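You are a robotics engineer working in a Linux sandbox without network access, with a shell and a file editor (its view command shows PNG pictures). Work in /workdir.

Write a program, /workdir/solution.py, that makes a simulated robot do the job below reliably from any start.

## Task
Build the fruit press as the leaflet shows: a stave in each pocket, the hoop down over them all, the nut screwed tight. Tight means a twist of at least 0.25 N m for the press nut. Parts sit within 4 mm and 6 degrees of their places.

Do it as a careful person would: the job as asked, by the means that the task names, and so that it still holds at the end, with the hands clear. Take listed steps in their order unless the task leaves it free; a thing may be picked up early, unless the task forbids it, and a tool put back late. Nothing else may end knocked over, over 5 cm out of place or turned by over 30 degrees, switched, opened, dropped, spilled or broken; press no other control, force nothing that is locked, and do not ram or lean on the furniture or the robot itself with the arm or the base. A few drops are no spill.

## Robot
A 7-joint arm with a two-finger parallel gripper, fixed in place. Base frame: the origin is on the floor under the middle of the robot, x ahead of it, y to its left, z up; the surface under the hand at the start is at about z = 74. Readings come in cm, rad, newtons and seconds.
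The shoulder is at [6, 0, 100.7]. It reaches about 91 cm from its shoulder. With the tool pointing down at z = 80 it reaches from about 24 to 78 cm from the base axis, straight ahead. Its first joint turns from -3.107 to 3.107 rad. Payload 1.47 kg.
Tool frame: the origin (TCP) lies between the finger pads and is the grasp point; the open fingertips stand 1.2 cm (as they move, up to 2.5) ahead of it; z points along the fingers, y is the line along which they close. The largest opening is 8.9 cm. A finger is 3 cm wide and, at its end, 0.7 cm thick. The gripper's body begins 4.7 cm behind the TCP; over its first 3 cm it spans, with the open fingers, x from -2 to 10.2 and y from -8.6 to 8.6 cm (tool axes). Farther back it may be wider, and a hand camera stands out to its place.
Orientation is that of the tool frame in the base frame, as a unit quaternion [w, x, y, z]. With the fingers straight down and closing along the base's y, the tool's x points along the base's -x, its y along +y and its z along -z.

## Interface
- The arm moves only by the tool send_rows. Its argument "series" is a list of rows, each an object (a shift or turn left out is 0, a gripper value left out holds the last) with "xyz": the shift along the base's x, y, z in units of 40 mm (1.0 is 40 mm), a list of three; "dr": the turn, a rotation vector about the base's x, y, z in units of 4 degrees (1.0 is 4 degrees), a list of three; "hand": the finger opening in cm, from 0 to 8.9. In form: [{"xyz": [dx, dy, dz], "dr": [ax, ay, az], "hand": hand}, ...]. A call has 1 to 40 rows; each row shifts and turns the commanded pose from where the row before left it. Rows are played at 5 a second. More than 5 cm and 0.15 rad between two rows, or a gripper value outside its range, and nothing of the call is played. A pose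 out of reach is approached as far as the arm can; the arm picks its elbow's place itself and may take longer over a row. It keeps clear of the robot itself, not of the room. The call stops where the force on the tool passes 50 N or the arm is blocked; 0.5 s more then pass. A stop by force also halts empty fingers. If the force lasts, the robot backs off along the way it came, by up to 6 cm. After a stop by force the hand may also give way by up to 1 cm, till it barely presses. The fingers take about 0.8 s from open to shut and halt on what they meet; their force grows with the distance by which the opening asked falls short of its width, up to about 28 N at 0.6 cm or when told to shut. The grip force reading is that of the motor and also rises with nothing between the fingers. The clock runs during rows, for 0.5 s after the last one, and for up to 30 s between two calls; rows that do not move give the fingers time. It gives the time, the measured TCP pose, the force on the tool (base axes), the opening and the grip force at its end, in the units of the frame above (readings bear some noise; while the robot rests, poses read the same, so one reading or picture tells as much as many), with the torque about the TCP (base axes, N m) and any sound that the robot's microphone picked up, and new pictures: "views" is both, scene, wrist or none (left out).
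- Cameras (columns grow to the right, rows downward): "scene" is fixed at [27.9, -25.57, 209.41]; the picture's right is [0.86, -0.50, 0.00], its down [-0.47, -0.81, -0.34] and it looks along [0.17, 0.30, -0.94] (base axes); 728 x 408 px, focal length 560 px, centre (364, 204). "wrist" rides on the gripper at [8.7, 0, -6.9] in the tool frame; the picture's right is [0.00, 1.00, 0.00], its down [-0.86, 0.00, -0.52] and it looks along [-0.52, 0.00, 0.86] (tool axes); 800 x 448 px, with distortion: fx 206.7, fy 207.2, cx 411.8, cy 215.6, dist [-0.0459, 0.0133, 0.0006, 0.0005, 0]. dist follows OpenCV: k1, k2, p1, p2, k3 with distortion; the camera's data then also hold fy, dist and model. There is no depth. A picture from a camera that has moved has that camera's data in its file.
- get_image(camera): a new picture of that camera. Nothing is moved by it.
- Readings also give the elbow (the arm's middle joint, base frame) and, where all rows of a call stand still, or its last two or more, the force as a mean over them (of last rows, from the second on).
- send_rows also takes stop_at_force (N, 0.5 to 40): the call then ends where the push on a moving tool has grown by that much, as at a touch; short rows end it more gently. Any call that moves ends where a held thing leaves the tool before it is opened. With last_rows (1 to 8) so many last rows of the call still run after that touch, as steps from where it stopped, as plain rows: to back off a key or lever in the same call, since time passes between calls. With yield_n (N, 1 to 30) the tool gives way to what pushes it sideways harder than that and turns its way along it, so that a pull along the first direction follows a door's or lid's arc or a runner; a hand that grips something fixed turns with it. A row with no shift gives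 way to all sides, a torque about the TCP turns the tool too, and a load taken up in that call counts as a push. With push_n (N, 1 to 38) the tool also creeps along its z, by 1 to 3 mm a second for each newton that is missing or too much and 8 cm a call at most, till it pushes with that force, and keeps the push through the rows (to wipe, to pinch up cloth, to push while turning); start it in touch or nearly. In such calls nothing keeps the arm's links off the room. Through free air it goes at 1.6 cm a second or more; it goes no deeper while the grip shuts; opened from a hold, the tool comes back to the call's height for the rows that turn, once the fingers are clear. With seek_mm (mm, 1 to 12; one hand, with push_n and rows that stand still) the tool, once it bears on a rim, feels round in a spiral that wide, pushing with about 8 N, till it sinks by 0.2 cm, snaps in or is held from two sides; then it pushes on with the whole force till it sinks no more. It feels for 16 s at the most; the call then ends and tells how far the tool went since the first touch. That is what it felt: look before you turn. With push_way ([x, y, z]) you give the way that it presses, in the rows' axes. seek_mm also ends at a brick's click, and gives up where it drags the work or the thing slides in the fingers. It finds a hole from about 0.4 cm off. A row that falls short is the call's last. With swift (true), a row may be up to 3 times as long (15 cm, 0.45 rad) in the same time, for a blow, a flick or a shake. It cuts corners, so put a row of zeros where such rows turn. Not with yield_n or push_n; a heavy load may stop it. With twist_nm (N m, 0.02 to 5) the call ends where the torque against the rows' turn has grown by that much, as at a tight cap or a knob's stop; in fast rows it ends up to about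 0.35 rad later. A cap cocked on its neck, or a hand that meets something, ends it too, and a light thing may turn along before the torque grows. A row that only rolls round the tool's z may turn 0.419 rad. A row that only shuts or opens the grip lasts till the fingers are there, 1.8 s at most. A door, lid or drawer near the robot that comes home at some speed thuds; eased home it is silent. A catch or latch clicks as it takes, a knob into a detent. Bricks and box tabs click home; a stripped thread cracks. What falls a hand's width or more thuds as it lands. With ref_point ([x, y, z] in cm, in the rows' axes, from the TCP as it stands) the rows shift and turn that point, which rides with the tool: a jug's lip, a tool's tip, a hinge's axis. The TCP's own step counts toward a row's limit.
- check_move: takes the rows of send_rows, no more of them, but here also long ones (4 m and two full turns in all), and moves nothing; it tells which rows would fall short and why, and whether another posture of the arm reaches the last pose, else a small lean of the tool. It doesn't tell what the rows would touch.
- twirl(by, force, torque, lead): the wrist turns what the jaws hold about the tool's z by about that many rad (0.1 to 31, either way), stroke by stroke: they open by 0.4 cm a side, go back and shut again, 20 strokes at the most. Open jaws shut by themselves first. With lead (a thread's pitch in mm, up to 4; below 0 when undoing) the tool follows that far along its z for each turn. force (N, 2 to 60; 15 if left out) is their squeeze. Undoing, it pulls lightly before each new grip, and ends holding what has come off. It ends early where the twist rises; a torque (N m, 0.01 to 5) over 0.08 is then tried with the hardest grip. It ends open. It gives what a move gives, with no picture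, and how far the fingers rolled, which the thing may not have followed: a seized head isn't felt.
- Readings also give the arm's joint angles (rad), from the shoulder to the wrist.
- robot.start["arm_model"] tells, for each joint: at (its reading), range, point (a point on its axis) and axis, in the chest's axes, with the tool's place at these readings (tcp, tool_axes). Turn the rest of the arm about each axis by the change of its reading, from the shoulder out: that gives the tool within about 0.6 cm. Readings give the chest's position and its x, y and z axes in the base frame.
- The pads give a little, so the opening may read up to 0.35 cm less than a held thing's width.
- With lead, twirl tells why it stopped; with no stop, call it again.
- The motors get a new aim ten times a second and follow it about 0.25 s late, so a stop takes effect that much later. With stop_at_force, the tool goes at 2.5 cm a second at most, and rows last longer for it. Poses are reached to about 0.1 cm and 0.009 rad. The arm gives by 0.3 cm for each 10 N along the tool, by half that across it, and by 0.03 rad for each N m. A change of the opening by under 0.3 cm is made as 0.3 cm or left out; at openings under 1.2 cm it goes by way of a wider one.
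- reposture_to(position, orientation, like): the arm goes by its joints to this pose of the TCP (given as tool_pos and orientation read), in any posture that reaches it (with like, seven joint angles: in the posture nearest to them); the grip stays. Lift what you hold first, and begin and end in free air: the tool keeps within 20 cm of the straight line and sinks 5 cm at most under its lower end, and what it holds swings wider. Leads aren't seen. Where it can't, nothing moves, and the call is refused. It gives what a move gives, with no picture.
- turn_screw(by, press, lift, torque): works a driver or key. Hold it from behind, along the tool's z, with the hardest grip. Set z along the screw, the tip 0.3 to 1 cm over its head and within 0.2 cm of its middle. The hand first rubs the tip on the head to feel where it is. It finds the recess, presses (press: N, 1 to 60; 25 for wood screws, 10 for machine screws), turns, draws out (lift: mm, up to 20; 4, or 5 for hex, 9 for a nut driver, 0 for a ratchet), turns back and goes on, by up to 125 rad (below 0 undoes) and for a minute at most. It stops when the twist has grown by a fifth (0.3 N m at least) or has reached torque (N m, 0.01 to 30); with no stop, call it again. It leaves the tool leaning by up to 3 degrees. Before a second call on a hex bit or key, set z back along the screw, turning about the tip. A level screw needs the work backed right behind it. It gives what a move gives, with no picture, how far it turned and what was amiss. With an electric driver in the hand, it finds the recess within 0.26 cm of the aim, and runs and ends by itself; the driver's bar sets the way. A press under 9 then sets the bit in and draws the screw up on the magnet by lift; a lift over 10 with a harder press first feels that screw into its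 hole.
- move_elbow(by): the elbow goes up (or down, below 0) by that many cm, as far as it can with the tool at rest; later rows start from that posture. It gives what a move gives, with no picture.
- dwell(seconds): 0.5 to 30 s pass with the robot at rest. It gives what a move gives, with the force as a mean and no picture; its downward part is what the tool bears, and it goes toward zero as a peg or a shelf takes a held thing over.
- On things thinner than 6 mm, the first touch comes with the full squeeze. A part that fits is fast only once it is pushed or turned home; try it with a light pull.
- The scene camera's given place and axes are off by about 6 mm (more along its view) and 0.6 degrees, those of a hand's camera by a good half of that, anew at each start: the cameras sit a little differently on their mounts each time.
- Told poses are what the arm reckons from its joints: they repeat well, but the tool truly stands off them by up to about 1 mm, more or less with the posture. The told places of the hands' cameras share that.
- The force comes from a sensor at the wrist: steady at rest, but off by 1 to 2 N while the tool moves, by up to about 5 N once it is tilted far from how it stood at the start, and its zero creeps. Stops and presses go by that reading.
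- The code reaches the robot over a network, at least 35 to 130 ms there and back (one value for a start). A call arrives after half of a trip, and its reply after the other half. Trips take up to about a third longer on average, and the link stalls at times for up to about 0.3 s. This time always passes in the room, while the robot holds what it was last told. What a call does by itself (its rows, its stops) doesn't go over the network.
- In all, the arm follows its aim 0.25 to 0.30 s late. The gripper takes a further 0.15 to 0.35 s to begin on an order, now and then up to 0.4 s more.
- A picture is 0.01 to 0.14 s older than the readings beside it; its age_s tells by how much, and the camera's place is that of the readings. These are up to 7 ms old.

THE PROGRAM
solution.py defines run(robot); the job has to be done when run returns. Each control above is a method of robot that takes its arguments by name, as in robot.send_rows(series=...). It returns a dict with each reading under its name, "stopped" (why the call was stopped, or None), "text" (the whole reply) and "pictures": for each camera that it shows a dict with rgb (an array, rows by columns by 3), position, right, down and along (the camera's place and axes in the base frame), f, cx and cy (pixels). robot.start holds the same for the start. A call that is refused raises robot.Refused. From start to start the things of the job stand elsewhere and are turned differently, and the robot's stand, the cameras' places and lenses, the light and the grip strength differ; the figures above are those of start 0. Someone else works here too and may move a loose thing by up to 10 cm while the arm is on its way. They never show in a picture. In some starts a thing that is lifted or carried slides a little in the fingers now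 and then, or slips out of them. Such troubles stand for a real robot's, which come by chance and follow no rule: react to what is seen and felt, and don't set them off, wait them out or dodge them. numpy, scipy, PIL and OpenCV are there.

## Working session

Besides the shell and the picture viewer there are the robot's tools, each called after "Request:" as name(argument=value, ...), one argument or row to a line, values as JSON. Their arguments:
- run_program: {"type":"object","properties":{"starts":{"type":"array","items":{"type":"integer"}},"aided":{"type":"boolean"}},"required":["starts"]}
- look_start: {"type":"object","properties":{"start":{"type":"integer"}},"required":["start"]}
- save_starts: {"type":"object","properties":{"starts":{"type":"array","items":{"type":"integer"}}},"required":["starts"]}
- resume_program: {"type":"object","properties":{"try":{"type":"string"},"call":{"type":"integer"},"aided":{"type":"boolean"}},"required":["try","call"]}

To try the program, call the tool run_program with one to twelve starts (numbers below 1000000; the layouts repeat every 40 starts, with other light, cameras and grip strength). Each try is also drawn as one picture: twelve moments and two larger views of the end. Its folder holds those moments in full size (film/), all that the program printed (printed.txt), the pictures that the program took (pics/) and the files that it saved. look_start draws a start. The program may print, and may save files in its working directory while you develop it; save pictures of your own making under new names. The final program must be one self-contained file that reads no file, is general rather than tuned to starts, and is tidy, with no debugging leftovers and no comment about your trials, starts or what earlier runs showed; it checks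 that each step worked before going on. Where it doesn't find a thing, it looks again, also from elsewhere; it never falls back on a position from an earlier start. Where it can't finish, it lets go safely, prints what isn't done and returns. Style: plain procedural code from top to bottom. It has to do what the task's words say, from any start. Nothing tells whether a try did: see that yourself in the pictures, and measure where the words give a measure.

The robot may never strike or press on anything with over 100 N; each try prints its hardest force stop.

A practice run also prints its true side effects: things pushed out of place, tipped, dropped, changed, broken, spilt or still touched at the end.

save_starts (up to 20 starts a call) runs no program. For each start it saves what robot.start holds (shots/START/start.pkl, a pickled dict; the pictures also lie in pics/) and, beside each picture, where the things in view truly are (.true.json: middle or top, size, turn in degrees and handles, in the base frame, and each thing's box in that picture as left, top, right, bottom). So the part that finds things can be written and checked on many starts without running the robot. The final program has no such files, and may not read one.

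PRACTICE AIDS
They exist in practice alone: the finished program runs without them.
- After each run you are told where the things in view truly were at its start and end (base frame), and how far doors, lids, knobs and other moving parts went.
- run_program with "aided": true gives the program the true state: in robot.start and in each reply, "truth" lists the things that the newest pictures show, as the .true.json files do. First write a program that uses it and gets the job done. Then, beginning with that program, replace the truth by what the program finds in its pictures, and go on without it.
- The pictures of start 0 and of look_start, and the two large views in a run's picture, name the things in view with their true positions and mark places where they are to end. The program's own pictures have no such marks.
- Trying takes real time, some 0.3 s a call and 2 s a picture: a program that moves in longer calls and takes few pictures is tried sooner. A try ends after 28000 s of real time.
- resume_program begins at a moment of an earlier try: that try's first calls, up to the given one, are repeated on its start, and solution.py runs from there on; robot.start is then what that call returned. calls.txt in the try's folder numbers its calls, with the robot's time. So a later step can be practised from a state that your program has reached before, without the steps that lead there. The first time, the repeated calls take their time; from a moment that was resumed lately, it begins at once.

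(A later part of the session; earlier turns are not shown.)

```bash
cd /workdir; sed -n 291,504p src/f_handle.py; cat src/z_run.py
```

```text
            raise Trouble("the pan has been moved out of reach")
        goal = things["pan"].pose @ above @ seat
        way = way_round(arm.tool @ arm.held.pose, goal) if arm.held.kind is STAVE else [goal]
        travel(*[tool_for(each) for each in way])
        view = snap()
        if pan_is_there(view, least):
            measure_held(view)
            return
        refind_pan()
    raise Trouble("the pan does not stay in its place")


def insert(goal, mouth, entry, offsets, force):
    """Lower the held part until it is `entry` cm into an opening at the height `mouth`, trying beside it where it lands on the edge."""
    for offset in offsets:
        aim = shifted(goal, offset + UP * (mouth - goal[2, 3]))
        above = tool_for(shifted(aim, 0.45 * UP))
        go(shifted(arm.aim, UP * max(0, above[2, 3] - arm.aim[2, 3])), above, step=1.5)
        settle(above, arm.held.pose[:3, 3])
        feel(tool_for(shifted(aim, -UP * (entry + 0.3))), force, 0.12)
        if held_height() < mouth - entry:
            return
    go(shifted(arm.aim, UP))
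    raise Trouble("it does not go in")


def lower(height, force):
    """Slide the entered part on down to a height, as far as it goes with a light push."""
    for _ in range(2):
        if not feel(shifted(arm.aim, UP * (height - held_height())), force, 0.25) or held_height() < height + 0.3:
            return


def spiral(step):
    return [np.zeros(3)] + [turns * step * heading(2 * np.pi * k / count) for turns, count in ((1, 6), (2, 10)) for k in range(count)]


def touch(name, kind, seat):
    """Press lightly on a part's top with the fingertips, astride the spindle if it is on that, and note whether it sits in its place."""
    goal = things["pan"].pose @ seat
    opening, above = (0, 1.9) if kind is STAVE else (2.0, 3.4)
    upright = rot(-lean_and_roll(arm.aim)[0]) @ arm.aim[:3, :3]
    top = pose(goal[:3, 3] + UP * (2 * kind.middle[2] + fingertip(opening)), upright)
    go(shifted(top, above * UP), hand=opening)
    settle(shifted(top, above * UP), within=0.15)
    touched = feel(shifted(top, -0.5 * UP), 4, 0.25)
    if touched and arm.tool[2, 3] > top[2, 3] + 0.25:
        feel(shifted(top, -0.5 * UP), 12, 0.15)
    proud = arm.tool[2, 3] - top[2, 3]
    go(shifted(top, (above + 0.6) * UP))
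    if not touched:
        raise Trouble("it is not in its place")
    things[name] = Bag(kind=kind, pose=shifted(goal, UP * proud * (proud > 0.3)), fitted=proud <= 0.3, views=[])
    if proud > 0.3:
        raise Trouble("it stands proud")


def put_stave(seat):
    """Bring a stave in from outside the ring, between its neighbours, and down into its pocket."""
    name, outward = arm.held.name, seat[:3, 3] * (1, 1, 0) / 5.2
    hover(seat, pose(5.3 * outward + 2.4 * UP))
    goal = things["pan"].pose @ seat
    outward = things["pan"].pose[:3, :3] @ outward
    along, offset = np.cross(UP, outward), (arm.tool @ arm.held.pose - goal)[:3, 3]
    over = shifted(goal, UP * max(offset[2], 2.4))
    go(tool_for(shifted(over, offset @ outward * outward)), tool_for(over), step=1.2)
    if offset[2] > 3.5 and feel(tool_for(shifted(goal, 2.4 * UP)), 6, 0.4):
        raise Trouble("it does not pass between its neighbours")
    insert(goal, goal[2, 3] + 1.7, 0.4, [a * along + b * outward for b in (0, 0.2, -0.2) for a in (0, 0.14, -0.14, 0.28, -0.28)], 10)
    lower(goal[2, 3] + 0.05, 10)
    let_go(0.6, 3.8)
    touch(name, STAVE, seat)


def see_seated(name, kind, seat):
    """Look whether a part that was just let go sits in its place, and note where it is."""
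    goal = things["pan"].pose @ seat
    view, others = snap(), around(goal)
    doubt = (0.08, 0.08, 0.5, 0.02, 0.02, 0.1)
    fits = [fit(kind, shifted(goal, UP * lift), [view], doubt, others) for lift in np.arange(0, SPINDLE_TOP - seat[2, 3], 0.6)]
    frame, mark = max(fits, key=lambda entry: entry[1] + 0.05 * (apart(entry[0], goal) < 0.6))
    if mark < 0.5 * kind.clear:
        raise Trouble("it is not on the press")
    good = apart(frame, goal) < 0.25 + 0.025 * apart(goal, view.tool @ eye.mount)
    things[name] = Bag(kind=kind, pose=goal if good else frame, fitted=good, views=[])
    if not good:
        raise Trouble("it has not slid down")


def put_hoop(seat):
    hover(seat, pose(UP * (SPINDLE_TOP + 0.9 - seat[2, 3])))
    goal = things["pan"].pose @ seat
    go(tool_for(shifted(goal, UP * (held_height() - goal[2, 3]))))
    insert(goal, goal[2, 3] + 1.6, 0.6, spiral(0.2), 4)
    lower(goal[2, 3], 5)
    let_go(1.0, 5)
    see_seated("hoop", HOOP, seat)


def thread_on(seat, entry):
    """Lower the held part over the spindle's tip."""
    for _ in range(3):
        hover(seat, pose(UP * (SPINDLE_TOP + 0.9 - seat[2, 3])))
        insert(things["pan"].pose @ seat, TABLE + SPINDLE_TOP, entry, spiral(0.15), 5)
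        if pan_is_there(snap()):
            return
        go(shifted(arm.aim, 2 * UP))
    raise Trouble("the pan does not stay in its place")


def put_on_spindle(seat):
    """Take a part down the spindle as far as the hand has room; from there it slides."""
    name, kind = arm.held.name, arm.held.kind
    thread_on(seat, 0.8)
    goal = things["pan"].pose @ seat
    room = dip(terrain(), tool_for(goal), hand_skin(round(arm.opening, 1), round(arm.opening + 0.9, 1)))
    lower(goal[2, 3] + max(0.05, min(room + 0.3, SPINDLE_TOP - seat[2, 3] - 1)), 7)
    let_go(0.9, 5)
    if kind in (SPACER, WASHER):
        touch(name, kind, seat)
    else:
        see_seated(name, kind, seat)


# ---------------------------------------------------------------- screwing the nut down

NUT_SEAT = TABLE + 13.0     # the height of the nut's underside when it bears on the washer
LAST_ROLL = -1.7            # the wrist's roll at the end of a stroke
TIGHT = 0.55                # N m: the twist asked for, with a margin


def over_spindle(roll, tips):
    """The tool over the spindle with its fingertips at a height."""
    centre = things["pan"].pose[:3, 3]
    return pose((*centre[:2], tips + fingertip(3.0)), attitude(bearing(centre) + roll))


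def turned(angle):
    """The commanded pose turned about the upright axis of the held nut."""
    axis = pose((arm.aim @ arm.held.pose)[:3, 3])
    return axis @ spin(angle) @ inverse(axis) @ arm.aim


def stroke(last_roll=LAST_ROLL):
    """Turn the nut until the wrist has this roll, pressing lightly. True where the twist has begun to rise."""
    sweep = last_roll - lean_and_roll(arm.aim)[1]
    return play([turned(angle) for angle in np.linspace(0, sweep, int(abs(sweep) / 0.14) + 2)[1:]], push_n=5, twist_nm=0.2)


def start_nut(seat):
    thread_on(seat, 0.3)
    stroke()


def see_nut():
    """Let go of the nut and look from above how it stands on the spindle. None where it is not there."""
    arm.held = None
    set_hand(4.3)
    go(over_spindle(lean_and_roll(arm.aim)[1], TABLE + SPINDLE_TOP + 2.8))
    view, top = snap(), things["pan"].pose @ pose((0, 0, SPINDLE_TOP - 1))
    guesses = [shifted(top @ turn, UP * lift) for turn in spins(36)[:18] for lift in (-0.4, 0.2)]
    guess = max(guesses, key=lambda frame: agreement(NUT, frame, [view]))
    nut, mark = fit(NUT, guess, [view], (0.05, 0.05, 0.5, 0.01, 0.01, 0.2))
    return nut if mark > 0.5 * NUT.clear else None


def regrip(nut):
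    """Turn the wrist back and grip the nut's hub across its wings."""
    roll = LAST_ROLL + 0.8 + (azimuth(nut[:3, 0]) - bearing(nut[:3, 3]) - LAST_ROLL - 0.8) % np.pi
    tool = over_spindle(roll, TABLE + SPINDLE_TOP - 0.8)
    go(shifted(tool, 3.6 * UP))
    if feel(tool, 6, 0.4) and apart(arm.tool, tool) > 0.5:
        raise Trouble("the fingers met its wings")
    settle(tool)
    set_hand(0)
    if abs(arm.opening - 3.0) > 0.4:
        raise Trouble("the fingers missed it")
    arm.held = Bag(name="nut", kind=NUT, pose=inverse(arm.tool) @ pose(nut[:3, 3], rot(UP * azimuth(tool[:3, 0]))), width=arm.opening)


def tighten():
    """Turn on in small steps until the wrist feels the nut's twist. False where it does not come."""
    while lean_and_roll(arm.aim)[1] > LAST_ROLL - 0.2:
        play([turned(-0.05)] * 3)
        if arm.torque[2] > TIGHT:
            return True
    return False


def screw_down():
    """Turn the nut, stroke by stroke, until it is tight on the washer. False where it has come off the spindle."""
    tight = False
    for _ in range(40):
        try:
            nut = see_nut()
            if nut is None:
                refind_pan()
                travel(over_spindle(0, TABLE + SPINDLE_TOP + 2.8))
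                nut = see_nut()
            if nut is None:
                return False
            down = nut[2, 3] < NUT_SEAT + 0.4
            if tight and down:
                return True
            tight = False
            regrip(nut)
            if stroke():
                if down:
                    tight = tighten()
                else:
                    stroke(2.2)
        except Trouble as trouble:
            print(f"nut: {trouble}")
    raise Trouble("the nut does not screw down")

# ---------------------------------------------------------------- the job

ATTEMPTS = 20       # for each part


def withdraw():
    """After a mishap, open fingers that hold nothing a little, and rise."""
    with suppress(Trouble):
        if not arm.held:
            set_hand(min(arm.opening + 1.0, 8.9))
            go(shifted(arm.aim, 6 * UP), step=1.0)


def found_on_press(name, kind, seat):
    """Look, and if need be feel, whether a part that was lost over the pan has dropped into it."""
    centre = things["pan"].pose[:3, 3]
    if not pan_is_there(look(centre + 4 * UP, 30, pitch=0.3), 0.7):
        refind_pan()
    if not inspect(name, kind, things["pan"].pose @ seat, 0.85) and kind in (SPACER, WASHER) and pan_is_handy():
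        with suppress(Trouble):
            travel(over_spindle(0, TABLE + SPINDLE_TOP + 3))
            touch(name, kind, seat)
    return name in things


def track(name, kind, seat, last_seen, sure):
    """Make sure where a part is, and whether it is in its place already."""
    if name in things and not (sure and things[name].views):
        inspect(name, kind, things[name].pose)
    if name not in things and not (np.hypot(*(last_seen - things["pan"].pose[:3, 3])[:2]) < 10 and found_on_press(name, kind, seat)):
        find(name, kind, last_seen)
    offset = middle_of(kind, things[name].pose) - middle_of(kind, things["pan"].pose @ seat)
    if kind is not NUT and np.linalg.norm(offset) < 0.35 and abs(things[name].pose[2, 2]) > 0.995:
        things[name].fitted = True


def prepare():
    for _ in range(3):
        try:
            return survey()
        except Trouble as trouble:
            print(f"looking round: {trouble}")
            withdraw()
    raise Trouble("the parts were not all found, so nothing has been built")


def install(name, kind, seat, put):
    """Bring one part to its seat (a pose in the pan's frame), starting over after a mishap."""
    last_seen, sure, misses, stuck = things["pan"].pose[:3, 3], True, 0, 0
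    arm.failed_grips = []
    for _ in range(ATTEMPTS):
        try:
            if arm.held and (misses > 1 or arm.held.name != name or not pan_is_handy()):
                put_aside()
            if not arm.held:
                if not pan_is_handy():
                    fetch_pan()
                if name in things:
                    last_seen = middle_of(kind, things[name].pose)
                track(name, kind, seat, last_seen, sure)
                if things[name].fitted:
                    return
                choice = plan(name, seat)
                if not choice:
                    stuck += 1
                    drag(name)
                    continue
                frame, grip, goal, to_seat = choice
                place, misses = inverse(things["pan"].pose) @ goal, 0 if to_seat else 2
                take(name, frame, grip)
                if not to_seat:
                    set_down(goal)
                    continue
            put(place)
            return
        except Trouble as trouble:
            print(f"{name}: {trouble}")
            last_seen, sure, misses = arm.tool[:3, 3], False, misses + 1
            withdraw()
            if stuck > 3:
                break
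    raise Trouble(f"the {name} is not in its place")


def fill_pocket(seat):
    """Put the loose stave that is nearest to the pan into a pocket; if that fails, the next one."""
    names = [name for name in STAVES if name not in press()]
    names.sort(key=lambda name: apart(things[name].pose, things["pan"].pose) if name in things else 0)
    for name in names[:3]:
        with suppress(Trouble):
            return install(name, STAVE, seat, put_stave)
    raise Trouble("a pocket is still without its stave")


def fit_nut():
    for _ in range(3):
        pan = things["pan"].pose
        install("nut", NUT, spin(bearing(pan[:3, 3]) + 1.5 - azimuth(pan[:3, 0])) @ pose((0, 0, NUT_SEAT - TABLE)), start_nut)
        if screw_down():
            return
        print("nut: it has come off the spindle")
    raise Trouble("the nut does not stay on the spindle")


def run(robot):
    try:
        wake(robot)
        prepare()
        install("strainer", STRAINER, pose((0, 0, 3.4)), put_on_spindle)
        install("plate", PLATE, pose((0, 0, 4.8)), put_on_spindle)
        for turn in spins(10):
            fill_pocket(turn @ pose((5.2, 0, 3.4)))
        install("hoop", HOOP, pose((0, 0, 9.4)), put_hoop)
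        install("spacer", SPACER, pose((0, 0, 9.0)), put_on_spindle)
        install("washer", WASHER, pose((0, 0, 12.2)), put_on_spindle)
        fit_nut()
        print("The press is built.")
    except (Trouble, Missing) as trouble:
        print(f"Not done: {trouble}. On the pan so far: {', '.join(press()[1:]) or 'nothing'}.")
        with suppress(Trouble):
            if arm.held:
                put_aside()
    withdraw()
```

```bash
cd /workdir; cat dev/hook.py dev/t.py dev/show.sh dev/run_drop.py dev/build.sh dev/ed.py dev/hoopyaw.py; ls runs
```

```text
# ================= development hook (not part of the final program)
import pickle, time, builtins, json
DEV = Bag(n=0, truth=None, log=open("log.txt", "w"), t0=time.time(), sim=0, calls=0, quiet=False, prints=0, last='')
np.set_printoptions(precision=2, suppress=True, linewidth=200)
def log(*a):
    builtins.print(f"[{DEV.calls} {DEV.sim:.0f}s]", *a, file=DEV.log, flush=True)
def ypr(f): return np.r_[f[:3, 3], np.degrees(azimuth(f[:3, 0])), np.degrees(tilt_of(f))].round(2)
class Spy:
    def __init__(s, robot): s._r = robot; s.start = robot.start; s.Refused = robot.Refused
    def __getattr__(s, name):
        f = getattr(s._r, name)
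        def call(**kw):
            if name == "send_rows" and globals().get("meddle"): kw = meddle(kw)
            r = f(**kw); DEV.calls += 1; DEV.sim = r.get("time_s", DEV.sim)
            if name == "get_image":
                DEV.truth = r.get("truth")
                rec = dict(rgb=r["pictures"]["wrist"]["rgb"], tool=arm.tool, opening=arm.opening, truth=DEV.truth, eye=dict(vars(eye)), shoulder=arm.shoulder,
                           things={k: t.pose for k, t in things.items()}, held=arm.held and (arm.held.name, arm.held.pose), call=DEV.calls)
                pickle.dump(rec, open(f"v{DEV.n:03d}.pkl", "wb")); log("pic", DEV.n); DEV.n += 1
            elif "tool_pos" in r:
                heard = [l for l in r["text"].split("\n") if "heard" in l]
                log(" ", name, len(kw.get("series", [])), {k: v for k, v in kw.items() if k not in ("series", "like", "position", "orientation")} or "", r["tool_pos"], "F", r["force"], "T", r["wrist_torque"], "w", r["gripper_width"], "J", np.round(r["joint angles"], 1), (r["stopped"] or "")[:60], *heard)
            return r
        return call
def print(*a):
    DEV.last = " ".join(map(str, a)); DEV.prints += 1; log("PRINT", *a)
_fit = fit
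KINDS = {id(v): k for k, v in list(globals().items()) if isinstance(v, Bag) and hasattr(v, "solids")}
def fit(kind, start, views, *a, **k):
    f, m = _fit(kind, start, views, *a, **k)
    if not DEV.quiet: log("    fit", KINDS.get(id(kind)), len(views), ypr(start), "->", ypr(f), round(float(m), 2))
    return f, m
def _trace(n):
    f = globals()[n]
    def g(*a, **k):
        log("STEP", n, a[0] if a and isinstance(a[0], str) else ""); return f(*a, **k)
    globals()[n] = g
for _n in "install insert lower touch set_down put_aside fetch_pan refind_pan find inspect grasp hover let_go see_seated regrip see_nut found_on_press drag untwist".split():
    if _n != "untwist": _trace(_n)
_locate = sightings
def sightings(name, kind, views, place, radius, *a, **k):
    DEV.quiet = True; t = time.time()
    try: res = _locate(name, kind, views, place, radius, *a, **k); f, m = res[0]
    finally: DEV.quiet = False
    tr = ""
    if f is not None and DEV.truth:
        mid = middle_of(kind, f); key = name.split()[0]
        c = [t_ for t_ in DEV.truth if key in t_["name"] and "board" not in t_["name"]]
        if c: b = min(c, key=lambda t_: np.linalg.norm(mid - t_["centre"])); tr = f"truth off {np.linalg.norm(mid - b['centre']):.2f} tilt {b['tilt']}"
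    log("LOCATE", name, radius, f is not None and ypr(f), round(float(m), 2), f"{time.time() - t:.0f}s", tr, "next", [round(float(x[1]), 2) for x in res[1:3]]); return res
_plan = plan
def plan(name, seat):
    r = _plan(name, seat)
    if r: log("PLAN", name, ypr(r[0]), "w", r[1].width, "pitch", round(np.degrees(r[1].pitch)), "goal", ypr(r[2]), r[3])
    return r
_fm = fit_mount
def fit_mount(g, v):
    DEV.quiet = True; f = _fm(g, v); DEV.quiet = False
    log("    fit PAN 6", ypr(f), np.round([agreement(PAN, f, [x]) for x in v], 2)); return f
_run = run
def run(robot):
    try: _run(Spy(robot))
    except Exception:
        import traceback; print(traceback.format_exc()[-400:])
    builtins.print(DEV.last, "| prints", DEV.prints, "sim", DEV.sim, "calls", DEV.calls, "pics", DEV.n, "real", round(time.time() - DEV.t0))
import sys,glob,pickle,time,numpy as np,cv2
sys.path.insert(0,'/workdir/dev')
import cam as C
exec("".join(open(f).read() for f in sorted(glob.glob("/workdir/src/[a-z]_*.py"))),globals())
np.set_printoptions(precision=3,suppress=True,linewidth=170)
def qpose(r):
    q=r['orientation']; return pose(r['tool_pos'],Rotation.from_quat([q[1],q[2],q[3],q[0]]).as_matrix())
def oldview(f):
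    c=C.load(f); v=make_view(c['rgb'],qpose(c['last']),c['last']['gripper_width']); v.rgb=c['rgb']; v.truth=c['truth']
    eye.f,eye.fy,eye.cx,eye.cy,eye.dist=c['f'],c['fy'],c['cx'],c['cy'],[float(x) for x in c['dist']]
    return v
NOM=pose((8.69,0,-6.95),Rotation.from_matrix(np.array([[0,1,0],[-0.856,0,-0.517],[-0.517,0,0.856]]).T).as_matrix())
x4=np.load('/workdir/dev/cal4.npy'); M4=NOM@pose(x4[:3],rot(-x4[3:6]))
def over(v,items,centre,half,size=400,gam=1.3,others=(),txt=''):
    cam=v.tool@eye.mount; u=project(cam,np.array(centre,float)); d=max(3,apply(inverse(cam),np.array(centre,float))[2]); s=size/(2*half*eye.f/d)
    M=np.array([[s,0,size/2-s*u[0]],[0,s,size/2-s*u[1]]])
    im=cv2.warpAffine(np.ascontiguousarray(v.rgb[:,:,::-1]),M,(size,size),flags=cv2.INTER_CUBIC); im=(255*(im/255.)**(1/gam)).astype(np.uint8)
    for kind,fr in items:
        P=outline(kind,fr,v,others)[:,:3] if hasattr(kind,'solids') else apply(fr,kind[:,:3])
        for p in project(cam,P)*s+M[:,2]: cv2.circle(im,(int(round(p[0]*4)),int(round(p[1]*4))),4,(0,255,0),-1,cv2.LINE_AA,2)
    if txt: cv2.putText(im,txt,(3,14),0,0.5,(0,255,255),1)
    return im
def ypr(f): return np.r_[f[:3,3],np.degrees(azimuth(f[:3,0])),np.degrees(tilt_of(f))].round(2)
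def groupfit(kind,groups,frame,V,others=(),reach=1.5,its=6):
    "groups: name->(fn(a,b)->edges,a,b); fits a,b of each with the pose fixed"
    out={}
    for name,(fn,*x) in groups.items():
        x=np.array(x,float)
        for it in range(its):
            A=np.eye(len(x))*4.; b=np.zeros(len(x)); cl=[]; rs=[]
            for i,v in enumerate(V):
                fr=frame[i] if isinstance(frame,list) else frame
                cam=v.tool@eye.mount; E=fn(*x)
                k2=Bag(solids=kind.solids,edges=np.c_[E]); vis=outline(k2,fr,v,others); m=(np.abs(E[:,None,:]-vis[None]).sum(2)<1e-9).any(1) if len(vis) else np.zeros(len(E),bool)
                if m.sum()<3: continue
                px,n=traced(cam,carried(fr,E[m])); off,c=edge_offsets(v.image,px,n,reach)
                J=[]
                for k in range(len(x)):
                    E2=fn(*(x+1e-3*np.eye(len(x))[k])); J.append(((project(cam,apply(fr,E2[m,:3]))-px)*n).sum(1)/1e-3 if len(E2)==len(E) else 0*off)
                J=np.array(J).T; w=c/(1+(off/0.7)**2); A+=J.T@(w[:,None]*J); b+=J.T@(w*off); cl.append(c); rs.append(off[c>0.5])
            x+=np.linalg.solve(A,b)
        rs=np.concatenate(rs); out[name]=x; print(name,x,'clear',np.concatenate(cl).mean().round(2),'mad',np.median(np.abs(rs)).round(2),len(rs))
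    return out
KN={'clutter':CLUTTER,'pan':PAN,'rack':RACK,'tray':TRAY,**PARTS}
def kindof(n): return STAVE if 'stave' in n else KN[n]
def rec(d,i,restore=True):
    r=pickle.load(open(f'{d}/v{i:03d}.pkl','rb')); vars(eye).update(r['eye']); eye.size=np.array([800,448]); arm.shoulder=r['shoulder']
    v=make_view(r['rgb'],r['tool'],r['opening']); v.rgb=r['rgb']; v.truth=r['truth']; v.call=r['call']
    if r['held']: v.held=Bag(name=r['held'][0],kind=kindof(r['held'][0]),pose=r['held'][1],width=r['opening'])
    if restore:
        things.clear()
        for n,p in r['things'].items(): things[n]=Bag(kind=kindof(n),pose=p,fitted=False,views=[])
    return v
def why(name):
    thing=things[name]; kind=thing.kind; heights=terrain(0.25,without=[name])
    frames=[thing.pose]+[thing.pose@t for t in kind.twins]; ch=[(f,g) for f in frames for g in kind.grips]
    tools=np.array([f@g.tool for f,g in ch]); c=strain(tools)+strain(tools@pose(-7*UP)); ok=np.where(c<np.inf)[0]
    sk={w:hand_skin(w,min(w+1.6,8.9)) for w in {g.width for g in kind.grips}}
    d=np.array([dip(heights,tools[i],sk[ch[i][1].width]) for i in ok]); print(name,len(ch),len(ok),'clear',(d<-0.04).sum(),np.sort(d)[:3],sorted({(ch[i][1].width,round(np.degrees(ch[i][1].pitch))) for i in ok[d<-0.04]}),len(free_spots(kind,thing.pose[:3,3],heights)))
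    return ch,ok[d<-0.04],sk,heights
show () 
{ 
    awk -F'[[ ]' -v a=$2 -v b=$3 '$2>=a && $2<=b' runs/$1/log.txt | grep -v "fit PAN" | sed -E "s/ +/ /g; s/send_rows/sr/; s/\{.stop_at_force.: ([0-9.]+)\}/f\1/; s/ T \[[^]]*\]//; s/\[ /[/g; s/ \]/]/g; s/stopped in row ([0-9]+): the force.*/STOP\1/" | cut -c1-150
}

# forced drops: the first carry of some parts is cut short and the fingers open
DROP = Bag(done=set(), rng=None, in_hover=False)
def meddle(kw):
    rows = kw["series"]
    if DROP.rng is None: DROP.rng = np.random.default_rng(int(abs(arm.shoulder[2] * 1000 + eye.f * 1000 if hasattr(eye, "f") else 0)) % 100000 + 1)
    if not (DROP.in_hover and arm.held and len(rows) > 8) or arm.held.name in DROP.done: return kw
    DROP.done.add(arm.held.name)
    if DROP.rng.random() > (0.45 if arm.held.kind is STAVE else 0.5): return kw
    k = DROP.rng.integers(2, min(len(rows) - 2, 27))
    rows = [dict(r) for r in rows[:k + 3]]; rows[k]["hand"] = min(8.9, arm.opening + 1.2)
    log("DROP", arm.held.name, k, len(kw["series"]))
    return dict(series=rows + [{}] * 2 + [{"xyz": [0, 0, 0.5]}] * 2 + [{"hand": 0}] + [{}] * 4)
_hover0 = hover
def hover(*a):
    DROP.in_hover = True
    try: _hover0(*a)
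    finally: DROP.in_hover = False
#!/bin/bash
# build.sh [extra files...]: concatenates the sources, extras and the dev hook
cd /workdir; cat src/[a-z]_*.py "$@" dev/hook.py > solution.py; python3 -c "import ast;ast.parse(open('solution.py').read())"
import re
def sub(f,a,b,n=1):
    s=open(f).read(); assert s.count(a)>=1,(f,a[:60]); assert n==0 or s.count(a)==n,(f,a[:60],s.count(a)); open(f,'w').write(s.replace(a,b))
def fn(f,name,new):
    s=open(f).read(); m=re.search(r'^def %s\(.*?(?=^\S|\Z)'%name,s,re.S|re.M) if False else re.search(r'^def %s\(.*?\n(?=\n\n\S|\n*\Z)'%name,s,re.S|re.M)
    assert m,(f,name); open(f,'w').write(s[:m.start()]+new.strip('\n')+'\n'+s[m.end():])
A,B,C,D,E_,F,Z=['/workdir/src/%s.py'%n for n in 'a_base b_parts c_vision d_arm e_find f_handle z_run'.split()]
exec(open('/workdir/dev/t.py').read())
import os
for d in sys.argv[1:]:
    n=len(glob.glob(d+'/v*.pkl')); out=[]
    for i in range(n):
        v=rec(d,i)
        if 'hoop' not in things or abs(things['hoop'].pose[2,3]-83.4)>0.1 or np.linalg.norm(v.tool[:2,3]-things['hoop'].pose[:2,3])>9: continue
        g=things['hoop'].pose; o=around(g,'hoop')
        f,m=max((fit(HOOP,g@spin(a),[v],(0.2,0.2,0.02,0.001,0.001,0.2),o) for a in (-0.2,-0.1,0,0.1,0.2)),key=lambda e:e[1])
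        out.append('%d:%s%+.0f'%(v.call,v.held.name[:2] if v.held else '',np.degrees(wrap(azimuth(f[:3,0])-azimuth(g[:3,0])))))
    print(d[-7:],*out)
002_start1
004_start4
005_start4
006_start4
007_start4
008_start4
009_start4
010_start4
011_start4
012_start4
013_start4
014_start14
014_start2
014_start30
014_start33
014_start6
014_start9
015_start14
015_start2
015_start9
016_start9
017_start21
017_start3
017_start30
017_start4
017_start6
017_start8
018_start30
019_start27
019_start3
019_start30
019_start4
019_start6
019_start8
020_start27
021_start12
021_start24
021_start27
021_start32
021_start36
021_start4
022_start0
022_start14
022_start2
022_start33
022_start34
022_start9
023_start41
023_start45
023_start47
023_start50
023_start51
023_start53
023_start55
023_start56
023_start57
023_start58
023_start59
023_start60
```

```bash
cd /workdir; . dev/show.sh; grep -E "PRINT|PLAN|LOCATE" runs/023_start50/log.txt | sed -E "s/ +/ /g" | awk -F'[[ ]' '$2>=600 && $2<=1450' | cut -c1-140 | head -120
```

```text
[611 1867s] PRINT stave 4: it does not go in
[651 1929s] PLAN stave 3 [13.56 39.93 75.01 42.37 0.05] w 1.0 pitch 0 goal [37.32 28.34 77.4 11.64 0. ] True
[663 1952s] PRINT stave 3: the arm fell short
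[664 1956s] PRINT stave 3: the arm fell short
[675 1974s] LOCATE stave 3 4 [ 26.99 29.44 76.96 -109.51 106.1 ] 1.22 1s next [0.36, 0.13]
[675 1974s] PLAN stave 3 [ 32.41 34.34 74.85 -109.51 73.9 ] w 2.6 pitch -60 goal [ 30.03 26.82 73.99 -60. 0. ] False
[680 1984s] PRINT stave 3: the fingers met something on the way to it
[687 1995s] LOCATE stave 3 4 [27.67 28.72 74.5 20.38 90. ] 1.19 2s next [1.13, 1.05]
[687 1995s] PLAN stave 3 [32.76 34.37 74.5 20.38 90. ] w 7.6 pitch -38 goal [ 32.6 40.59 74.5 -139.61 90. ] False
[692 2008s] PRINT stave 3: the fingers met something on the way to it
[698 2020s] LOCATE stave 3 4 [32.76 34.37 74.5 89.77 90. ] 1.14 0s next [0.0]
[698 2020s] PLAN stave 3 [32.76 34.37 74.5 89.77 90. ] w 2.6 pitch -75 goal [ 36.07 42.16 74.5 -90.34 90. ] False
[708 2038s] PRINT stave 3: the arm fell short
[709 2041s] PRINT stave 3: the arm fell short
[720 2062s] LOCATE stave 3 4 [37.06 41.38 74.5 10.55 90. ] 1.12 2s next [0.36, 0.3]
[720 2062s] PLAN stave 3 [37.06 41.38 74.5 10.55 90. ] w 7.6 pitch -82 goal [28.76 55.46 75.5 48.42 90. ] False
[740 2104s] LOCATE stave 3 4 [30.71 48.29 75.5 66.68 90. ] 1.25 1s next [0.29, 0.25]
[740 2104s] PLAN stave 3 [31.42 55.85 75.5 66.68 90. ] w 2.6 pitch -38 goal [ 30.24 30.56 73.99 -60. 0. ] False
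[745 2115s] PRINT stave 3: the fingers met something on the way to it
[752 2127s] LOCATE stave 3 4 [ 31.17 56.03 75.5 126.88 90. ] 1.11 0s next [0.0]
[752 2127s] PLAN stave 3 [ 31.17 56.03 75.5 126.88 90. ] w 2.6 pitch -68 goal [ 28.82 53.87 74.99 150. 0. ] False
[758 2137s] PRINT stave 3: the fingers met something on the way to it
[771 2162s] LOCATE stave 3 4 [ 31.19 56.1 75.5 141.03 90. ] 1.16 0s next [0.0]
[771 2162s] PLAN stave 3 [ 31.19 56.1 75.5 141.03 90. ] w 2.6 pitch -38 goal [ 30.24 30.56 73.99 -60. 0. ] False
[776 2172s] PRINT stave 3: the fingers met something on the way to it
[783 2184s] LOCATE stave 3 4 [ 31.11 56.26 75.5 118.82 90. ] 1.12 0s next [0.0]
[783 2184s] PLAN stave 3 [ 31.11 56.26 75.5 118.82 90. ] w 2.6 pitch -68 goal [ 28.82 53.87 74.99 150. 0. ] False
[789 2194s] PRINT stave 3: the fingers met something on the way to it
[800 2214s] LOCATE stave 3 4 [ 31.19 56.45 75.5 146.64 90. ] 1.17 0s next [0.0]
[800 2214s] PLAN stave 3 [ 31.19 56.45 75.5 146.64 90. ] w 2.6 pitch -30 goal [ 26.41 33.24 73.99 -60. 0. ] False
[805 2224s] PRINT stave 3: the fingers met something on the way to it
[813 2238s] LOCATE stave 3 4 [ 31.08 56.64 75.5 121.99 90. ] 1.11 0s next [0.0]
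[813 2238s] PLAN stave 3 [ 31.08 56.64 75.5 121.99 90. ] w 2.6 pitch -68 goal [ 28.82 53.87 74.99 150. 0. ] False
[819 2248s] PRINT stave 3: the fingers met something on the way to it
[830 2268s] LOCATE stave 3 4 [ 31.11 56.74 75.5 140.19 90. ] 1.18 0s next [0.0]
[830 2268s] PLAN stave 3 [ 31.11 56.74 75.5 140.19 90. ] w 2.6 pitch -38 goal [ 30.24 30.56 73.99 -60. 0. ] False
[835 2278s] PRINT stave 3: the fingers met something on the way to it
[842 2291s] LOCATE stave 3 4 [30.99 56.87 75.5 92.93 90. ] 1.13 0s next [0.0]
[842 2291s] PLAN stave 3 [30.99 56.87 75.5 92.93 90. ] w 2.6 pitch -68 goal [ 28.82 53.87 74.99 150. 0. ] False
[848 2301s] PRINT stave 3: the fingers met something on the way to it
[859 2320s] LOCATE stave 3 4 [ 31.09 57.06 75.5 117.45 90. ] 1.17 0s next [0.0]
[859 2320s] PLAN stave 3 [ 31.09 57.06 75.5 117.45 90. ] w 2.6 pitch -68 goal [ 28.82 53.87 74.99 150. 0. ] False
[864 2330s] PRINT stave 3: the fingers met something on the way to it
[872 2343s] LOCATE stave 3 4 [ 31.04 57.2 75.77 169.73 90.62] 1.3 0s next [0.0]
[872 2343s] PLAN stave 3 [ 31.04 57.2 75.77 169.73 90.62] w 2.6 pitch -30 goal [ 26.41 33.24 73.99 -60. 0. ] False
[891 2380s] LOCATE stave 3 4 [27.54 26.04 74.5 7.93 90. ] 1.24 1s next [0.27, 0.05]
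[891 2380s] PLAN stave 3 [24.51 33.01 74.5 7.93 90. ] w 2.6 pitch -53 goal [ 25.75 30.11 73.99 -30. 0. ] False
[914 2428s] LOCATE stave 3 4 [ 25.73 30.01 73.99 -31.79 0. ] 1.21 0s next [0.0]
[914 2428s] PLAN stave 3 [ 25.73 30.01 73.99 -31.79 0. ] w 1.0 pitch 0 goal [37.35 28.35 77.4 11.63 0. ] True
[935 2464s] PLAN stave 8 [15.89 50.72 75. 42.37 0.05] w 1.0 pitch 0 goal [ 38.93 25.59 77.4 -132.42 0. ] True
[938 2469s] PRINT stave 8: it is no longer where it was
[945 2482s] LOCATE stave 8 4 [16.61 45.5 74.99 52.15 0.01] 0.95 7s next [0.87, 0.34]
[945 2482s] PLAN stave 8 [16.61 45.5 74.99 52.15 0.01] w 1.0 pitch 0 goal [ 38.93 25.59 77.4 -132.42 0. ] True
[967 2534s] PLAN stave 7 [12.57 47.69 75.01 42.37 0.05] w 1.0 pitch 0 goal [ 41.86 24.19 77.4 -96.35 0. ] True
[970 2543s] PRINT stave 7: it is no longer where it was
[978 2558s] LOCATE stave 7 4 [14.23 52.46 76.41 52.45 2.16] 0.87 7s next [0.48, 0.41]
[978 2558s] PLAN stave 7 [14.23 52.46 76.41 52.45 2.16] w 1.0 pitch 0 goal [ 41.86 24.19 77.4 -96.35 0. ] True
[985 2578s] PRINT stave 7: the fingers missed it
[992 2592s] LOCATE stave 7 4 [14.1 52.81 74.99 65.41 0.02] 0.83 7s next [0.4, 0.26]
[992 2592s] PLAN stave 7 [14.1 52.81 74.99 65.41 0.02] w 1.0 pitch 0 goal [ 41.86 24.19 77.4 -96.35 0. ] True
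[1059 2718s] PRINT stave 7: it does not go in
[1116 2812s] PRINT stave 7: it does not go in
[1126 2837s] LOCATE stave 7 4 [ 55.05 29.4 73.99 119.38 0. ] 1.01 2s next [0.09, 0.08]
[1126 2837s] PLAN stave 7 [ 55.05 29.4 73.99 -60.62 0. ] w 1.0 pitch 0 goal [ 41.86 24.22 77.4 -96.36 0. ] True
[1145 2872s] PLAN stave 6 [ 9.25 44.65 75.01 42.37 0.05] w 1.0 pitch 0 goal [ 45. 24.87 77.4 -60.3 0. ] True
[1148 2880s] PRINT stave 6: it is no longer where it was
[1157 2896s] LOCATE stave 6 4 [ 8.9 49.41 77.51 65.04 88.8 ] 0.45 6s next [0.3, 0.17]
[1161 2908s] LOCATE stave 6 14 [ 6.36 34.23 74.95 -134.13 90.2 ] 0.46 49s next [0.46, 0.44]
[1165 2945s] LOCATE stave 6 20 [ 33.22 31. 78.68 157.13 33.75] 0.57 142s next [0.54, 0.41]
[1169 2982s] LOCATE stave 6 4 [ 33.38 23.55 74.5 106.79 90. ] 1.2 2s next [0.57, 0.17]
[1169 2982s] PLAN stave 6 [ 32.91 31.14 74.5 106.79 90. ] w 7.6 pitch -22 goal [ 34.62 15.44 74.5 147.29 90. ] False
[1193 3040s] LOCATE stave 6 4 [ 34.53 15.54 74.5 -57.85 90. ] 1.21 0s next [0.0]
[1193 3040s] PLAN stave 6 [ 34.53 15.54 74.5 -57.85 90. ] w 7.6 pitch -38 goal [28.32 32.91 74.5 57.58 90. ] False
[1205 3067s] PRINT stave 6: the arm fell short
[1222 3105s] LOCATE stave 6 4 [ 35.69 42.45 74.81 114.52 80.28] 1.0 11s next [0.59, 0.45]
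[1222 3105s] PLAN stave 6 [ 35.69 42.45 74.81 114.52 80.28] w 2.6 pitch -68 goal [ 29.8 51.8 74.99 150. 0. ] False
[1230 3132s] PRINT stave 6: the fingers missed it
[1241 3151s] LOCATE stave 6 4 [ 35.75 42.33 74.9 135.3 82.15] 0.86 11s next [0.42, 0.39]
[1241 3151s] PLAN stave 6 [ 35.75 42.33 74.9 -44.7 82.15] w 2.6 pitch 68 goal [ 31.45 47.64 74.99 -120. 0. ] False
[1251 3180s] PRINT stave 6: the fingers missed it
[1259 3196s] LOCATE stave 6 4 [ 31.71 48.63 75.88 151.75 96.4 ] 0.99 11s next [0.35, 0.33]
[1259 3196s] PLAN stave 6 [ 35.76 42.25 75.03 151.75 83.6 ] w 2.6 pitch -68 goal [ 27.65 51.11 74.99 150. 0. ] False
[1268 3226s] PRINT stave 6: the fingers missed it
[1278 3245s] LOCATE stave 6 4 [ 35.76 42.25 74.92 147.28 82.11] 1.01 10s next [0.44, 0.37]
[1278 3245s] PLAN stave 6 [ 35.76 42.25 74.92 -32.72 82.11] w 2.6 pitch 68 goal [ 31.45 47.64 74.99 -120. 0. ] False
[1286 3270s] PRINT stave 6: the fingers missed it
[1294 3286s] LOCATE stave 6 4 [32.19 48.62 75.6 89.09 92.19] 0.84 11s next [0.46, 0.45]
[1294 3286s] PLAN stave 6 [32.19 48.62 75.6 89.09 92.19] w 2.6 pitch -68 goal [ 27.65 51.11 74.99 150. 0. ] False
[1299 3306s] PRINT stave 6: the fingers met something on the way to it
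[1307 3320s] LOCATE stave 6 4 [ 35.83 42.01 75.61 -155.02 89.51] 0.79 12s next [0.39, 0.37]
[1307 3320s] PLAN stave 6 [ 32.28 48.73 75.67 -155.02 90.49] w 2.6 pitch -68 goal [ 29.8 51.8 74.99 150. 0. ] False
[1312 3342s] PRINT stave 6: the fingers met something on the way to it
[1319 3356s] LOCATE stave 6 4 [ 35.94 42.15 74.67 134.15 79.21] 1.05 13s next [0.34, 0.34]
[1319 3356s] PLAN stave 6 [ 35.94 42.15 74.67 -45.85 79.21] w 2.6 pitch 68 goal [ 31.45 47.64 74.99 -120. 0. ] False
[1326 3382s] PRINT stave 6: the fingers missed it
[1333 3397s] LOCATE stave 6 4 [ 35.9 42.02 75.56 -156.29 89.31] 0.9 13s next [0.38, 0.36]
[1333 3397s] PLAN stave 6 [ 32.26 48.69 75.65 -156.29 90.69] w 2.6 pitch -68 goal [ 29.8 51.8 74.99 150. 0. ] False
[1343 3428s] PRINT stave 6: the fingers missed it
[1350 3443s] LOCATE stave 6 4 [ 34.54 41.82 75.44 -178.87 88.82] 0.88 12s next [0.37, 0.31]
[1350 3443s] PLAN stave 6 [ 32.31 49.08 75.6 -178.87 91.18] w 2.6 pitch -68 goal [ 29.8 51.8 74.99 150. 0. ] False
[1355 3465s] PRINT stave 6: the fingers met something on the way to it
[1362 3478s] LOCATE stave 6 4 [ 34.48 41.78 75.51 -170.38 89.25] 0.92 11s next [0.35, 0.33]
[1362 3478s] PLAN stave 6 [ 32.3 49.06 75.61 -170.38 90.75] w 2.6 pitch -68 goal [ 29.8 51.8 74.99 150. 0. ] False
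[1372 3506s] PRINT stave 6: the fingers missed it
[1379 3521s] LOCATE stave 6 4 [ 33.18 41.7 75.15 138.47 84.9 ] 0.97 11s next [0.37, 0.29]
[1379 3521s] PLAN stave 6 [ 33.18 41.7 75.15 -41.53 84.9 ] w 2.6 pitch 68 goal [ 31.45 47.64 74.99 -120. 0. ] False
[1389 3549s] PRINT stave 6: the fingers missed it
[1396 3563s] LOCATE stave 6 4 [33.47 41.61 75.5 95.18 90. ] 0.96 12s next [0.46, 0.41]
[1396 3563s] PLAN stave 6 [32.9 49.19 75.5 95.18 90. ] w 2.6 pitch -68 goal [ 29.8 51.8 74.99 150. 0. ] False
[1403 3587s] PRINT stave 6: the fingers missed it
[1410 3601s] LOCATE stave 6 4 [33.46 41.67 75.5 59.27 90. ] 0.94 12s next [0.35, 0.32]
[1410 3601s] PLAN stave 6 [ 32.99 49.26 75.5 -120.73 90. ] w 2.6 pitch -68 goal [ 29.8 51.8 74.99 150. 0. ] False
[1428 3650s] LOCATE stave 6 4 [ 29.37 52.18 75.7 -147.97 83.24] 1.22 2s next [0.47, 0.06]
[1428 3650s] PLAN stave 6 [ 22.88 56.03 76.59 -147.97 96.76] w 2.6 pitch -38 goal [ 30.24 30.56 73.99 -60. 0. ] False
[1447 3693s] LOCATE stave 6 4 [ 30.32 30.24 74.5 170.88 90. ] 1.33 3s next [0.17, 0.14]
[1447 3693s] PLAN stave 6 [ 30.32 30.24 74.5 170.88 90. ] w 2.6 pitch -68 goal [ 27.65 51.11 74.99 150. 0. ] False
```

```bash
cd /workdir; . dev/show.sh; show 023_start50 651 680 | grep -v STEP; echo; show 023_start50 740 760 | grep -v "STEP"; cat dev/pics.py; cat runs/023_start50/calls.txt | sed -n '743,746p' | cut -c1-600
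```

```text
[651 1929s] sr 4 [37.66, 31.56, 89.89] F [-1.2, -1.2, -0.7] w 0.0 J [0.8 0. 0. 2.2 0. 0.9 -0.4] 
[651 1929s] PLAN stave 3 [13.56 39.93 75.01 42.37 0.05] w 1.0 pitch 0 goal [37.32 28.34 77.4 11.64 0.] True
[652 1930s] sr 2 [37.66, 31.53, 89.98] F [-1.2, -1.3, -0.8] w 0.0 J [0.8 0. 0. 2.2 0. 0.9 -0.4] 
[653 1935s] sr 17 [13.48, 39.97, 90.19] F [-1.1, -1.3, -0.4] w 2.6 J [1.1 -0.1 0.3 2.4 0. 0.9 -1.] 
[654 1935s] pic 151
[654 1935s] fit STAVE 1 [13.56 39.93 75.01 42.37 0.05] -> [13.76 40.11 75.01 42.31 0.04] 0.4
[655 1936s] sr 4 [13.67, 40.09, 86.25] F [-1.1, -1.1, -0.4] w 2.6 J [1.1 -0. 0.3 2.4 0. 0.8 -0.9] 
[656 1939s] sr 12 f6 [13.75, 40.11, 83.23] F [-1.1, -1.4, -0.5] w 2.6 J [1.1 0. 0.3 2.4 -0. 0.7 -0.9] 
[657 1941s] sr 3 [13.75, 40.11, 83.24] F [-1.3, -1.3, -0.7] w 2.6 J [1.1 0. 0.3 2.4 -0. 0.7 -0.9] 
[658 1942s] sr 1 [13.75, 40.12, 83.26] F [-1.3, -1.1, 0.2] w 0.99 J [1.1 0. 0.3 2.4 -0. 0.7 -0.9] 
[659 1944s] sr 6 [13.73, 40.13, 85.44] F [-1.1, -1.4, -0.8] w 0.99 J [1.1 -0. 0.3 2.4 0. 0.7 -0.9] 
[660 1948s] sr 19 [32.18, 27.24, 88.07] F [-1.3, -1.2, -1.2] w 0.99 J [0.8 -0.2 0.1 2.5 0. 0.8 -1.] 
[661 1948s] pic 152
[661 1948s] fit HELD_STAVE 1 [32.19 27.24 79.82 11.52 0.09] -> [32.1 27.53 79.85 11.52 0.74] 0.55
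[661 1948s] fit HELD_STAVE 1 [32.27 26.85 80.22 11.52 0.09] -> [32.25 26.89 80.4 11.52 0.93] 0.62
[661 1948s] fit HELD_STAVE 1 [32.27 26.85 79.82 11.52 0.09] -> [32.17 27.26 79.77 11.52 0.68] 0.53
[661 1948s] fit HELD_STAVE 1 [32.27 26.85 79.42 11.52 0.09] -> [32.2 27.14 79.44 11.52 0.79] 0.56
[661 1948s] fit HELD_STAVE 1 [32.19 27.24 80.22 11.52 0.09] -> [32.09 27.61 80.18 11.53 0.42] 0.52
[661 1948s] fit HELD_STAVE 1 [32.19 27.24 79.82 11.52 0.09] -> [32.11 27.51 79.85 11.52 0.64] 0.55
[661 1948s] fit HELD_STAVE 1 [32.19 27.24 79.42 11.52 0.09] -> [32.15 27.31 79.58 11.52 0.94] 0.56
[661 1948s] fit HELD_STAVE 1 [32.11 27.63 80.22 11.52 0.09] -> [32.01 27.88 80.24 11.53 0.61] 0.53
[661 1948s] fit HELD_STAVE 1 [32.11 27.63 79.82 11.52 0.09] -> [32.05 27.72 79.99 11.53 1.12] 0.54
[661 1948s] fit HELD_STAVE 1 [32.11 27.63 79.42 11.52 0.09] -> [31.99 27.9 79.41 11.53 0.62] 0.57
[662 1951s] sr 9 [37.17, 28.85, 88.37] F [-6.8, -2.4, 7.3] w 1.03 J [0.7 -0. 0. 2.3 0. 0.9 -1.] 
[663 1952s] sr 5 [37.39, 29.04, 88.33] F [-6.8, -3.3, 18.9] w 1.12 J [0.7 -0. 0. 2.3 -0. 0.9 -1.] 
[663 1952s] PRINT stave 3: the arm fell short
[664 1956s] sr 12 [31.87, 27.51, 86.37] F [-1.1, -1.1, -0.6] w 0.99 J [0.7 -0.1 0.1 2.5 -0. 0.8 -0.9] 
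[664 1956s] PRINT stave 3: the arm fell short
[665 1959s] sr 14 [25.12, 31.06, 85.45] F [-1.3, -1.3, -1.0] w 0.99 J [0.8 -0.2 0.2 2.6 0.1 0.8 -0.1] 
[666 1960s] sr 3 [25.09, 31.14, 84.68] F [-1.2, -1.3, -0.8] w 0.99 J [0.8 -0.1 0.2 2.6 0.1 0.7 -0.1] 
[667 1962s] sr 36 f3 [25.12, 31.16, 84.64] F [-1.3, -1.3, -0.3] w 0.99 J [0.8 -0.1 0.2 2.6 0. 0.7 -0.1] STOP3
[668 1963s] sr 1 [25.12, 31.16, 84.63] F [-1.3, -1.1, -0.6] w 2.6 J [0.8 -0.1 0.2 2.6 0. 0.7 -0.1] 
[669 1965s] sr 6 [25.11, 31.15, 87.68] F [-1.1, -1.3, -0.8] w 2.6 J [0.8 -0.2 0.2 2.5 0.1 0.8 -0.1] 
[670 1966s] sr 2 [25.1, 31.15, 87.67] F [-1.1, -1.4, -1.0] w 2.6 J [0.8 -0.2 0.2 2.5 0.1 0.8 -0.1] 
[671 1970s] sr 11 [22.31, 29.85, 85.72] F [-1.4, -1.2, -0.8] w 8.84 J [0.7 -0.4 0.5 2.9 -0.1 0.5 0.6] 
[672 1970s] pic 153
[673 1971s] move_elbow 0 {'by': 10} [22.32, 29.85, 85.72] F [-1.3, -1.3, -0.5] w 8.84 J [0.9 -0.4 0.3 2.8 -0.3 0.5 0.8] 
[674 1974s] sr 11 [24.51, 30.18, 86.13] F [-1.2, -1.7, -0.7] w 8.84 J [1.1 -0.3 -0.1 2.7 -0. 0.6 0.] 
[675 1974s] pic 154
[675 1974s] LOCATE stave 3 4 [26.99 29.44 76.96 -109.51 106.1] 1.22 1s next [0.36, 0.13]
[675 1974s] PLAN stave 3 [32.41 34.34 74.85 -109.51 73.9] w 2.6 pitch -60 goal [30.03 26.82 73.99 -60. 0.] False
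[676 1977s] sr 2 [24.51, 30.18, 86.13] F [-1.2, -1.6, -0.8] w 8.84 J [1.1 -0.3 -0.1 2.7 -0. 0.6 0.] 
[677 1980s] sr 10 [25.25, 28.98, 83.79] F [-1.4, -1.5, -0.8] w 4.2 J [0.9 -0.3 0.2 2.8 -0.4 0.4 0.6] 
[678 1980s] pic 155
[678 1980s] fit STAVE 3 [32.41 34.34 74.85 -109.51 73.9] -> [32.48 34.32 74.52 -117.57 69.83] 0.7
[679 1982s] sr 4 [26.57, 29.57, 80.19] F [-1.1, -1.3, -1.0] w 4.2 J [0.8 -0.1 0.2 2.7 -0.4 0.4 0.6] 
[680 1984s] sr 12 f6 [27.1, 29.68, 78.48] F [-0.6, -1.3, -0.6] w 4.2 J [0.8 -0. 0.2 2.7 -0.5 0.3 0.6] STOP9
[680 1984s] PRINT stave 3: the fingers met something on the way to it

[740 2104s] pic 166
[740 2104s] LOCATE stave 3 4 [30.71 48.29 75.5 66.68 90.] 1.25 1s next [0.29, 0.25]
[740 2104s] PLAN stave 3 [31.42 55.85 75.5 66.68 90.] w 2.6 pitch -38 goal [30.24 30.56 73.99 -60. 0.] False
[741 2107s] sr 2 [29.5, 51.13, 85.74] F [-1.3, -1.2, -0.7] w 8.89 J [1.1 0.4 0. 1.9 0. 0.7 -0.] 
[742 2111s] sr 15 [30.18, 42.49, 81.94] F [-1.5, -1.6, -0.9] w 4.16 J [0.5 0.2 0.5 2.5 2.3 0.5 -2.7] 
[743 2111s] pic 167
[743 2111s] fit STAVE 1 [31.42 55.85 75.5 66.68 90.] -> [31.35 55.83 75.5 -64.07 90.] 0.76
[744 2113s] sr 4 [30.43, 45.58, 79.52] F [-1.2, -1.8, -0.7] w 4.16 J [0.6 0.3 0.4 2.3 2.4 0.4 -2.9] 
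[745 2115s] sr 11 f6 [30.57, 47.2, 78.69] F [-1.3, -0.8, 1.7] w 4.2 J [0.6 0.4 0.4 2.3 2.4 0.4 -2.9] STOP8
[745 2115s] PRINT stave 3: the fingers met something on the way to it
[746 2116s] sr 1 [30.56, 47.1, 78.6] F [-0.3, -1.7, 2.0] w 5.17 J [0.6 0.4 0.4 2.3 2.4 0.4 -2.9] 
[747 2119s] sr 9 [30.51, 47.0, 84.51] F [-1.3, -1.6, -1.2] w 5.19 J [0.6 0.2 0.5 2.3 2.2 0.4 -2.6] 
[748 2120s] sr 2 [30.53, 46.99, 85.56] F [-1.3, -1.7, -1.2] w 5.19 J [0.6 0.2 0.5 2.3 2.2 0.3 -2.6] 
[749 2124s] sr 16 [27.59, 48.98, 82.45] F [-1.6, -1.6, -1.0] w 8.89 J [1.8 0.5 -0.4 1.9 2.7 -0.3 -2.] 
[750 2124s] pic 168
[751 2127s] sr 14 [30.76, 51.38, 83.84] F [-1.3, -1.4, -0.6] w 8.89 J [0.9 1. 0.6 1. 2.6 -1.2 -2.8] 
[752 2127s] pic 169
[752 2127s] LOCATE stave 3 4 [31.17 56.03 75.5 126.88 90.] 1.11 0s next [0.0]
[752 2127s] PLAN stave 3 [31.17 56.03 75.5 126.88 90.] w 2.6 pitch -68 goal [28.82 53.87 74.99 150. 0.] False
[753 2129s] move_elbow 0 {'by': 10} [30.75, 51.38, 83.84] F [-1.3, -1.4, -0.8] w 8.89 J [0.9 1. 0.6 1. 2.6 -1.2 -2.8] 
[754 2130s] sr 2 [30.82, 51.36, 85.59] F [-1.1, -1.8, -0.6] w 8.89 J [0.9 1. 0.7 0.9 2.6 -1.2 -2.9] 
[755 2133s] sr 10 [30.06, 46.09, 84.48] F [-1.3, -1.7, -0.9] w 4.2 J [0.2 0.8 1.2 1.8 2.2 -0.7 -2.8] 
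[756 2133s] pic 170
[756 2133s] fit STAVE 1 [31.17 56.03 75.5 126.88 90.] -> [31.2 56.14 75.5 132.03 90.] 0.77
[757 2135s] sr 4 [30.29, 47.75, 80.76] F [-1.2, -1.8, -0.7] w 4.2 J [0.3 0.8 1.1 1.8 2.1 -0.7 -2.8] 
[758 2137s] sr 11 f6 [30.29, 48.37, 79.23] F [-1.5, -2.0, -0.7] w 4.25 J [0.4 0.9 1. 1.8 2.1 -0.7 -2.8] STOP8
[758 2137s] PRINT stave 3: the fingers met something on the way to it
[759 2138s] sr 1 [30.3, 48.37, 79.23] F [-1.2, -1.5, -1.2] w 5.24 J [0.4 0.9 1. 1.8 2.1 -0.7 -2.8] 
[760 2141s] sr 9 [30.36, 48.39, 85.28] F [-1.3, -1.8, -1.0] w 5.24 J [0.3 0.8 1.2 1.7 2.2 -0.8 -2.8] 
# pics.py run half call...: the last picture before each call, centred on the pan (or x,y,z via env C)
exec(open('/workdir/dev/t.py').read())
import os
d='/workdir/runs/'+sys.argv[1]; half=float(sys.argv[2]); ims=[]
for call in sys.argv[3:]:
    call,*c=call.split(':')
    pic=[int(l.split()[-1]) for l in open(d+'/log.txt') if ' pic ' in l and int(l[1:].split()[0])<=int(call)][-1]
    v=rec(d,pic); c=np.array(c[0].split(','),float) if c else things['pan'].pose[:3,3]+5*UP
    ims.append(over(v,[],c,half,340,txt=f'{call} pic {pic}'))
ims+=[ims[0]*0]*(-len(ims)%4 if len(ims)>4 else 0)
cv2.imwrite('/tmp/m.png',np.vstack([np.hstack(ims[i:i+4]) for i in range(0,len(ims),4)]))
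743 2111.5 s get_image
744 2113.0 s send_rows
745 2115.2 s send_rows
746 2116.4 s send_rows
```

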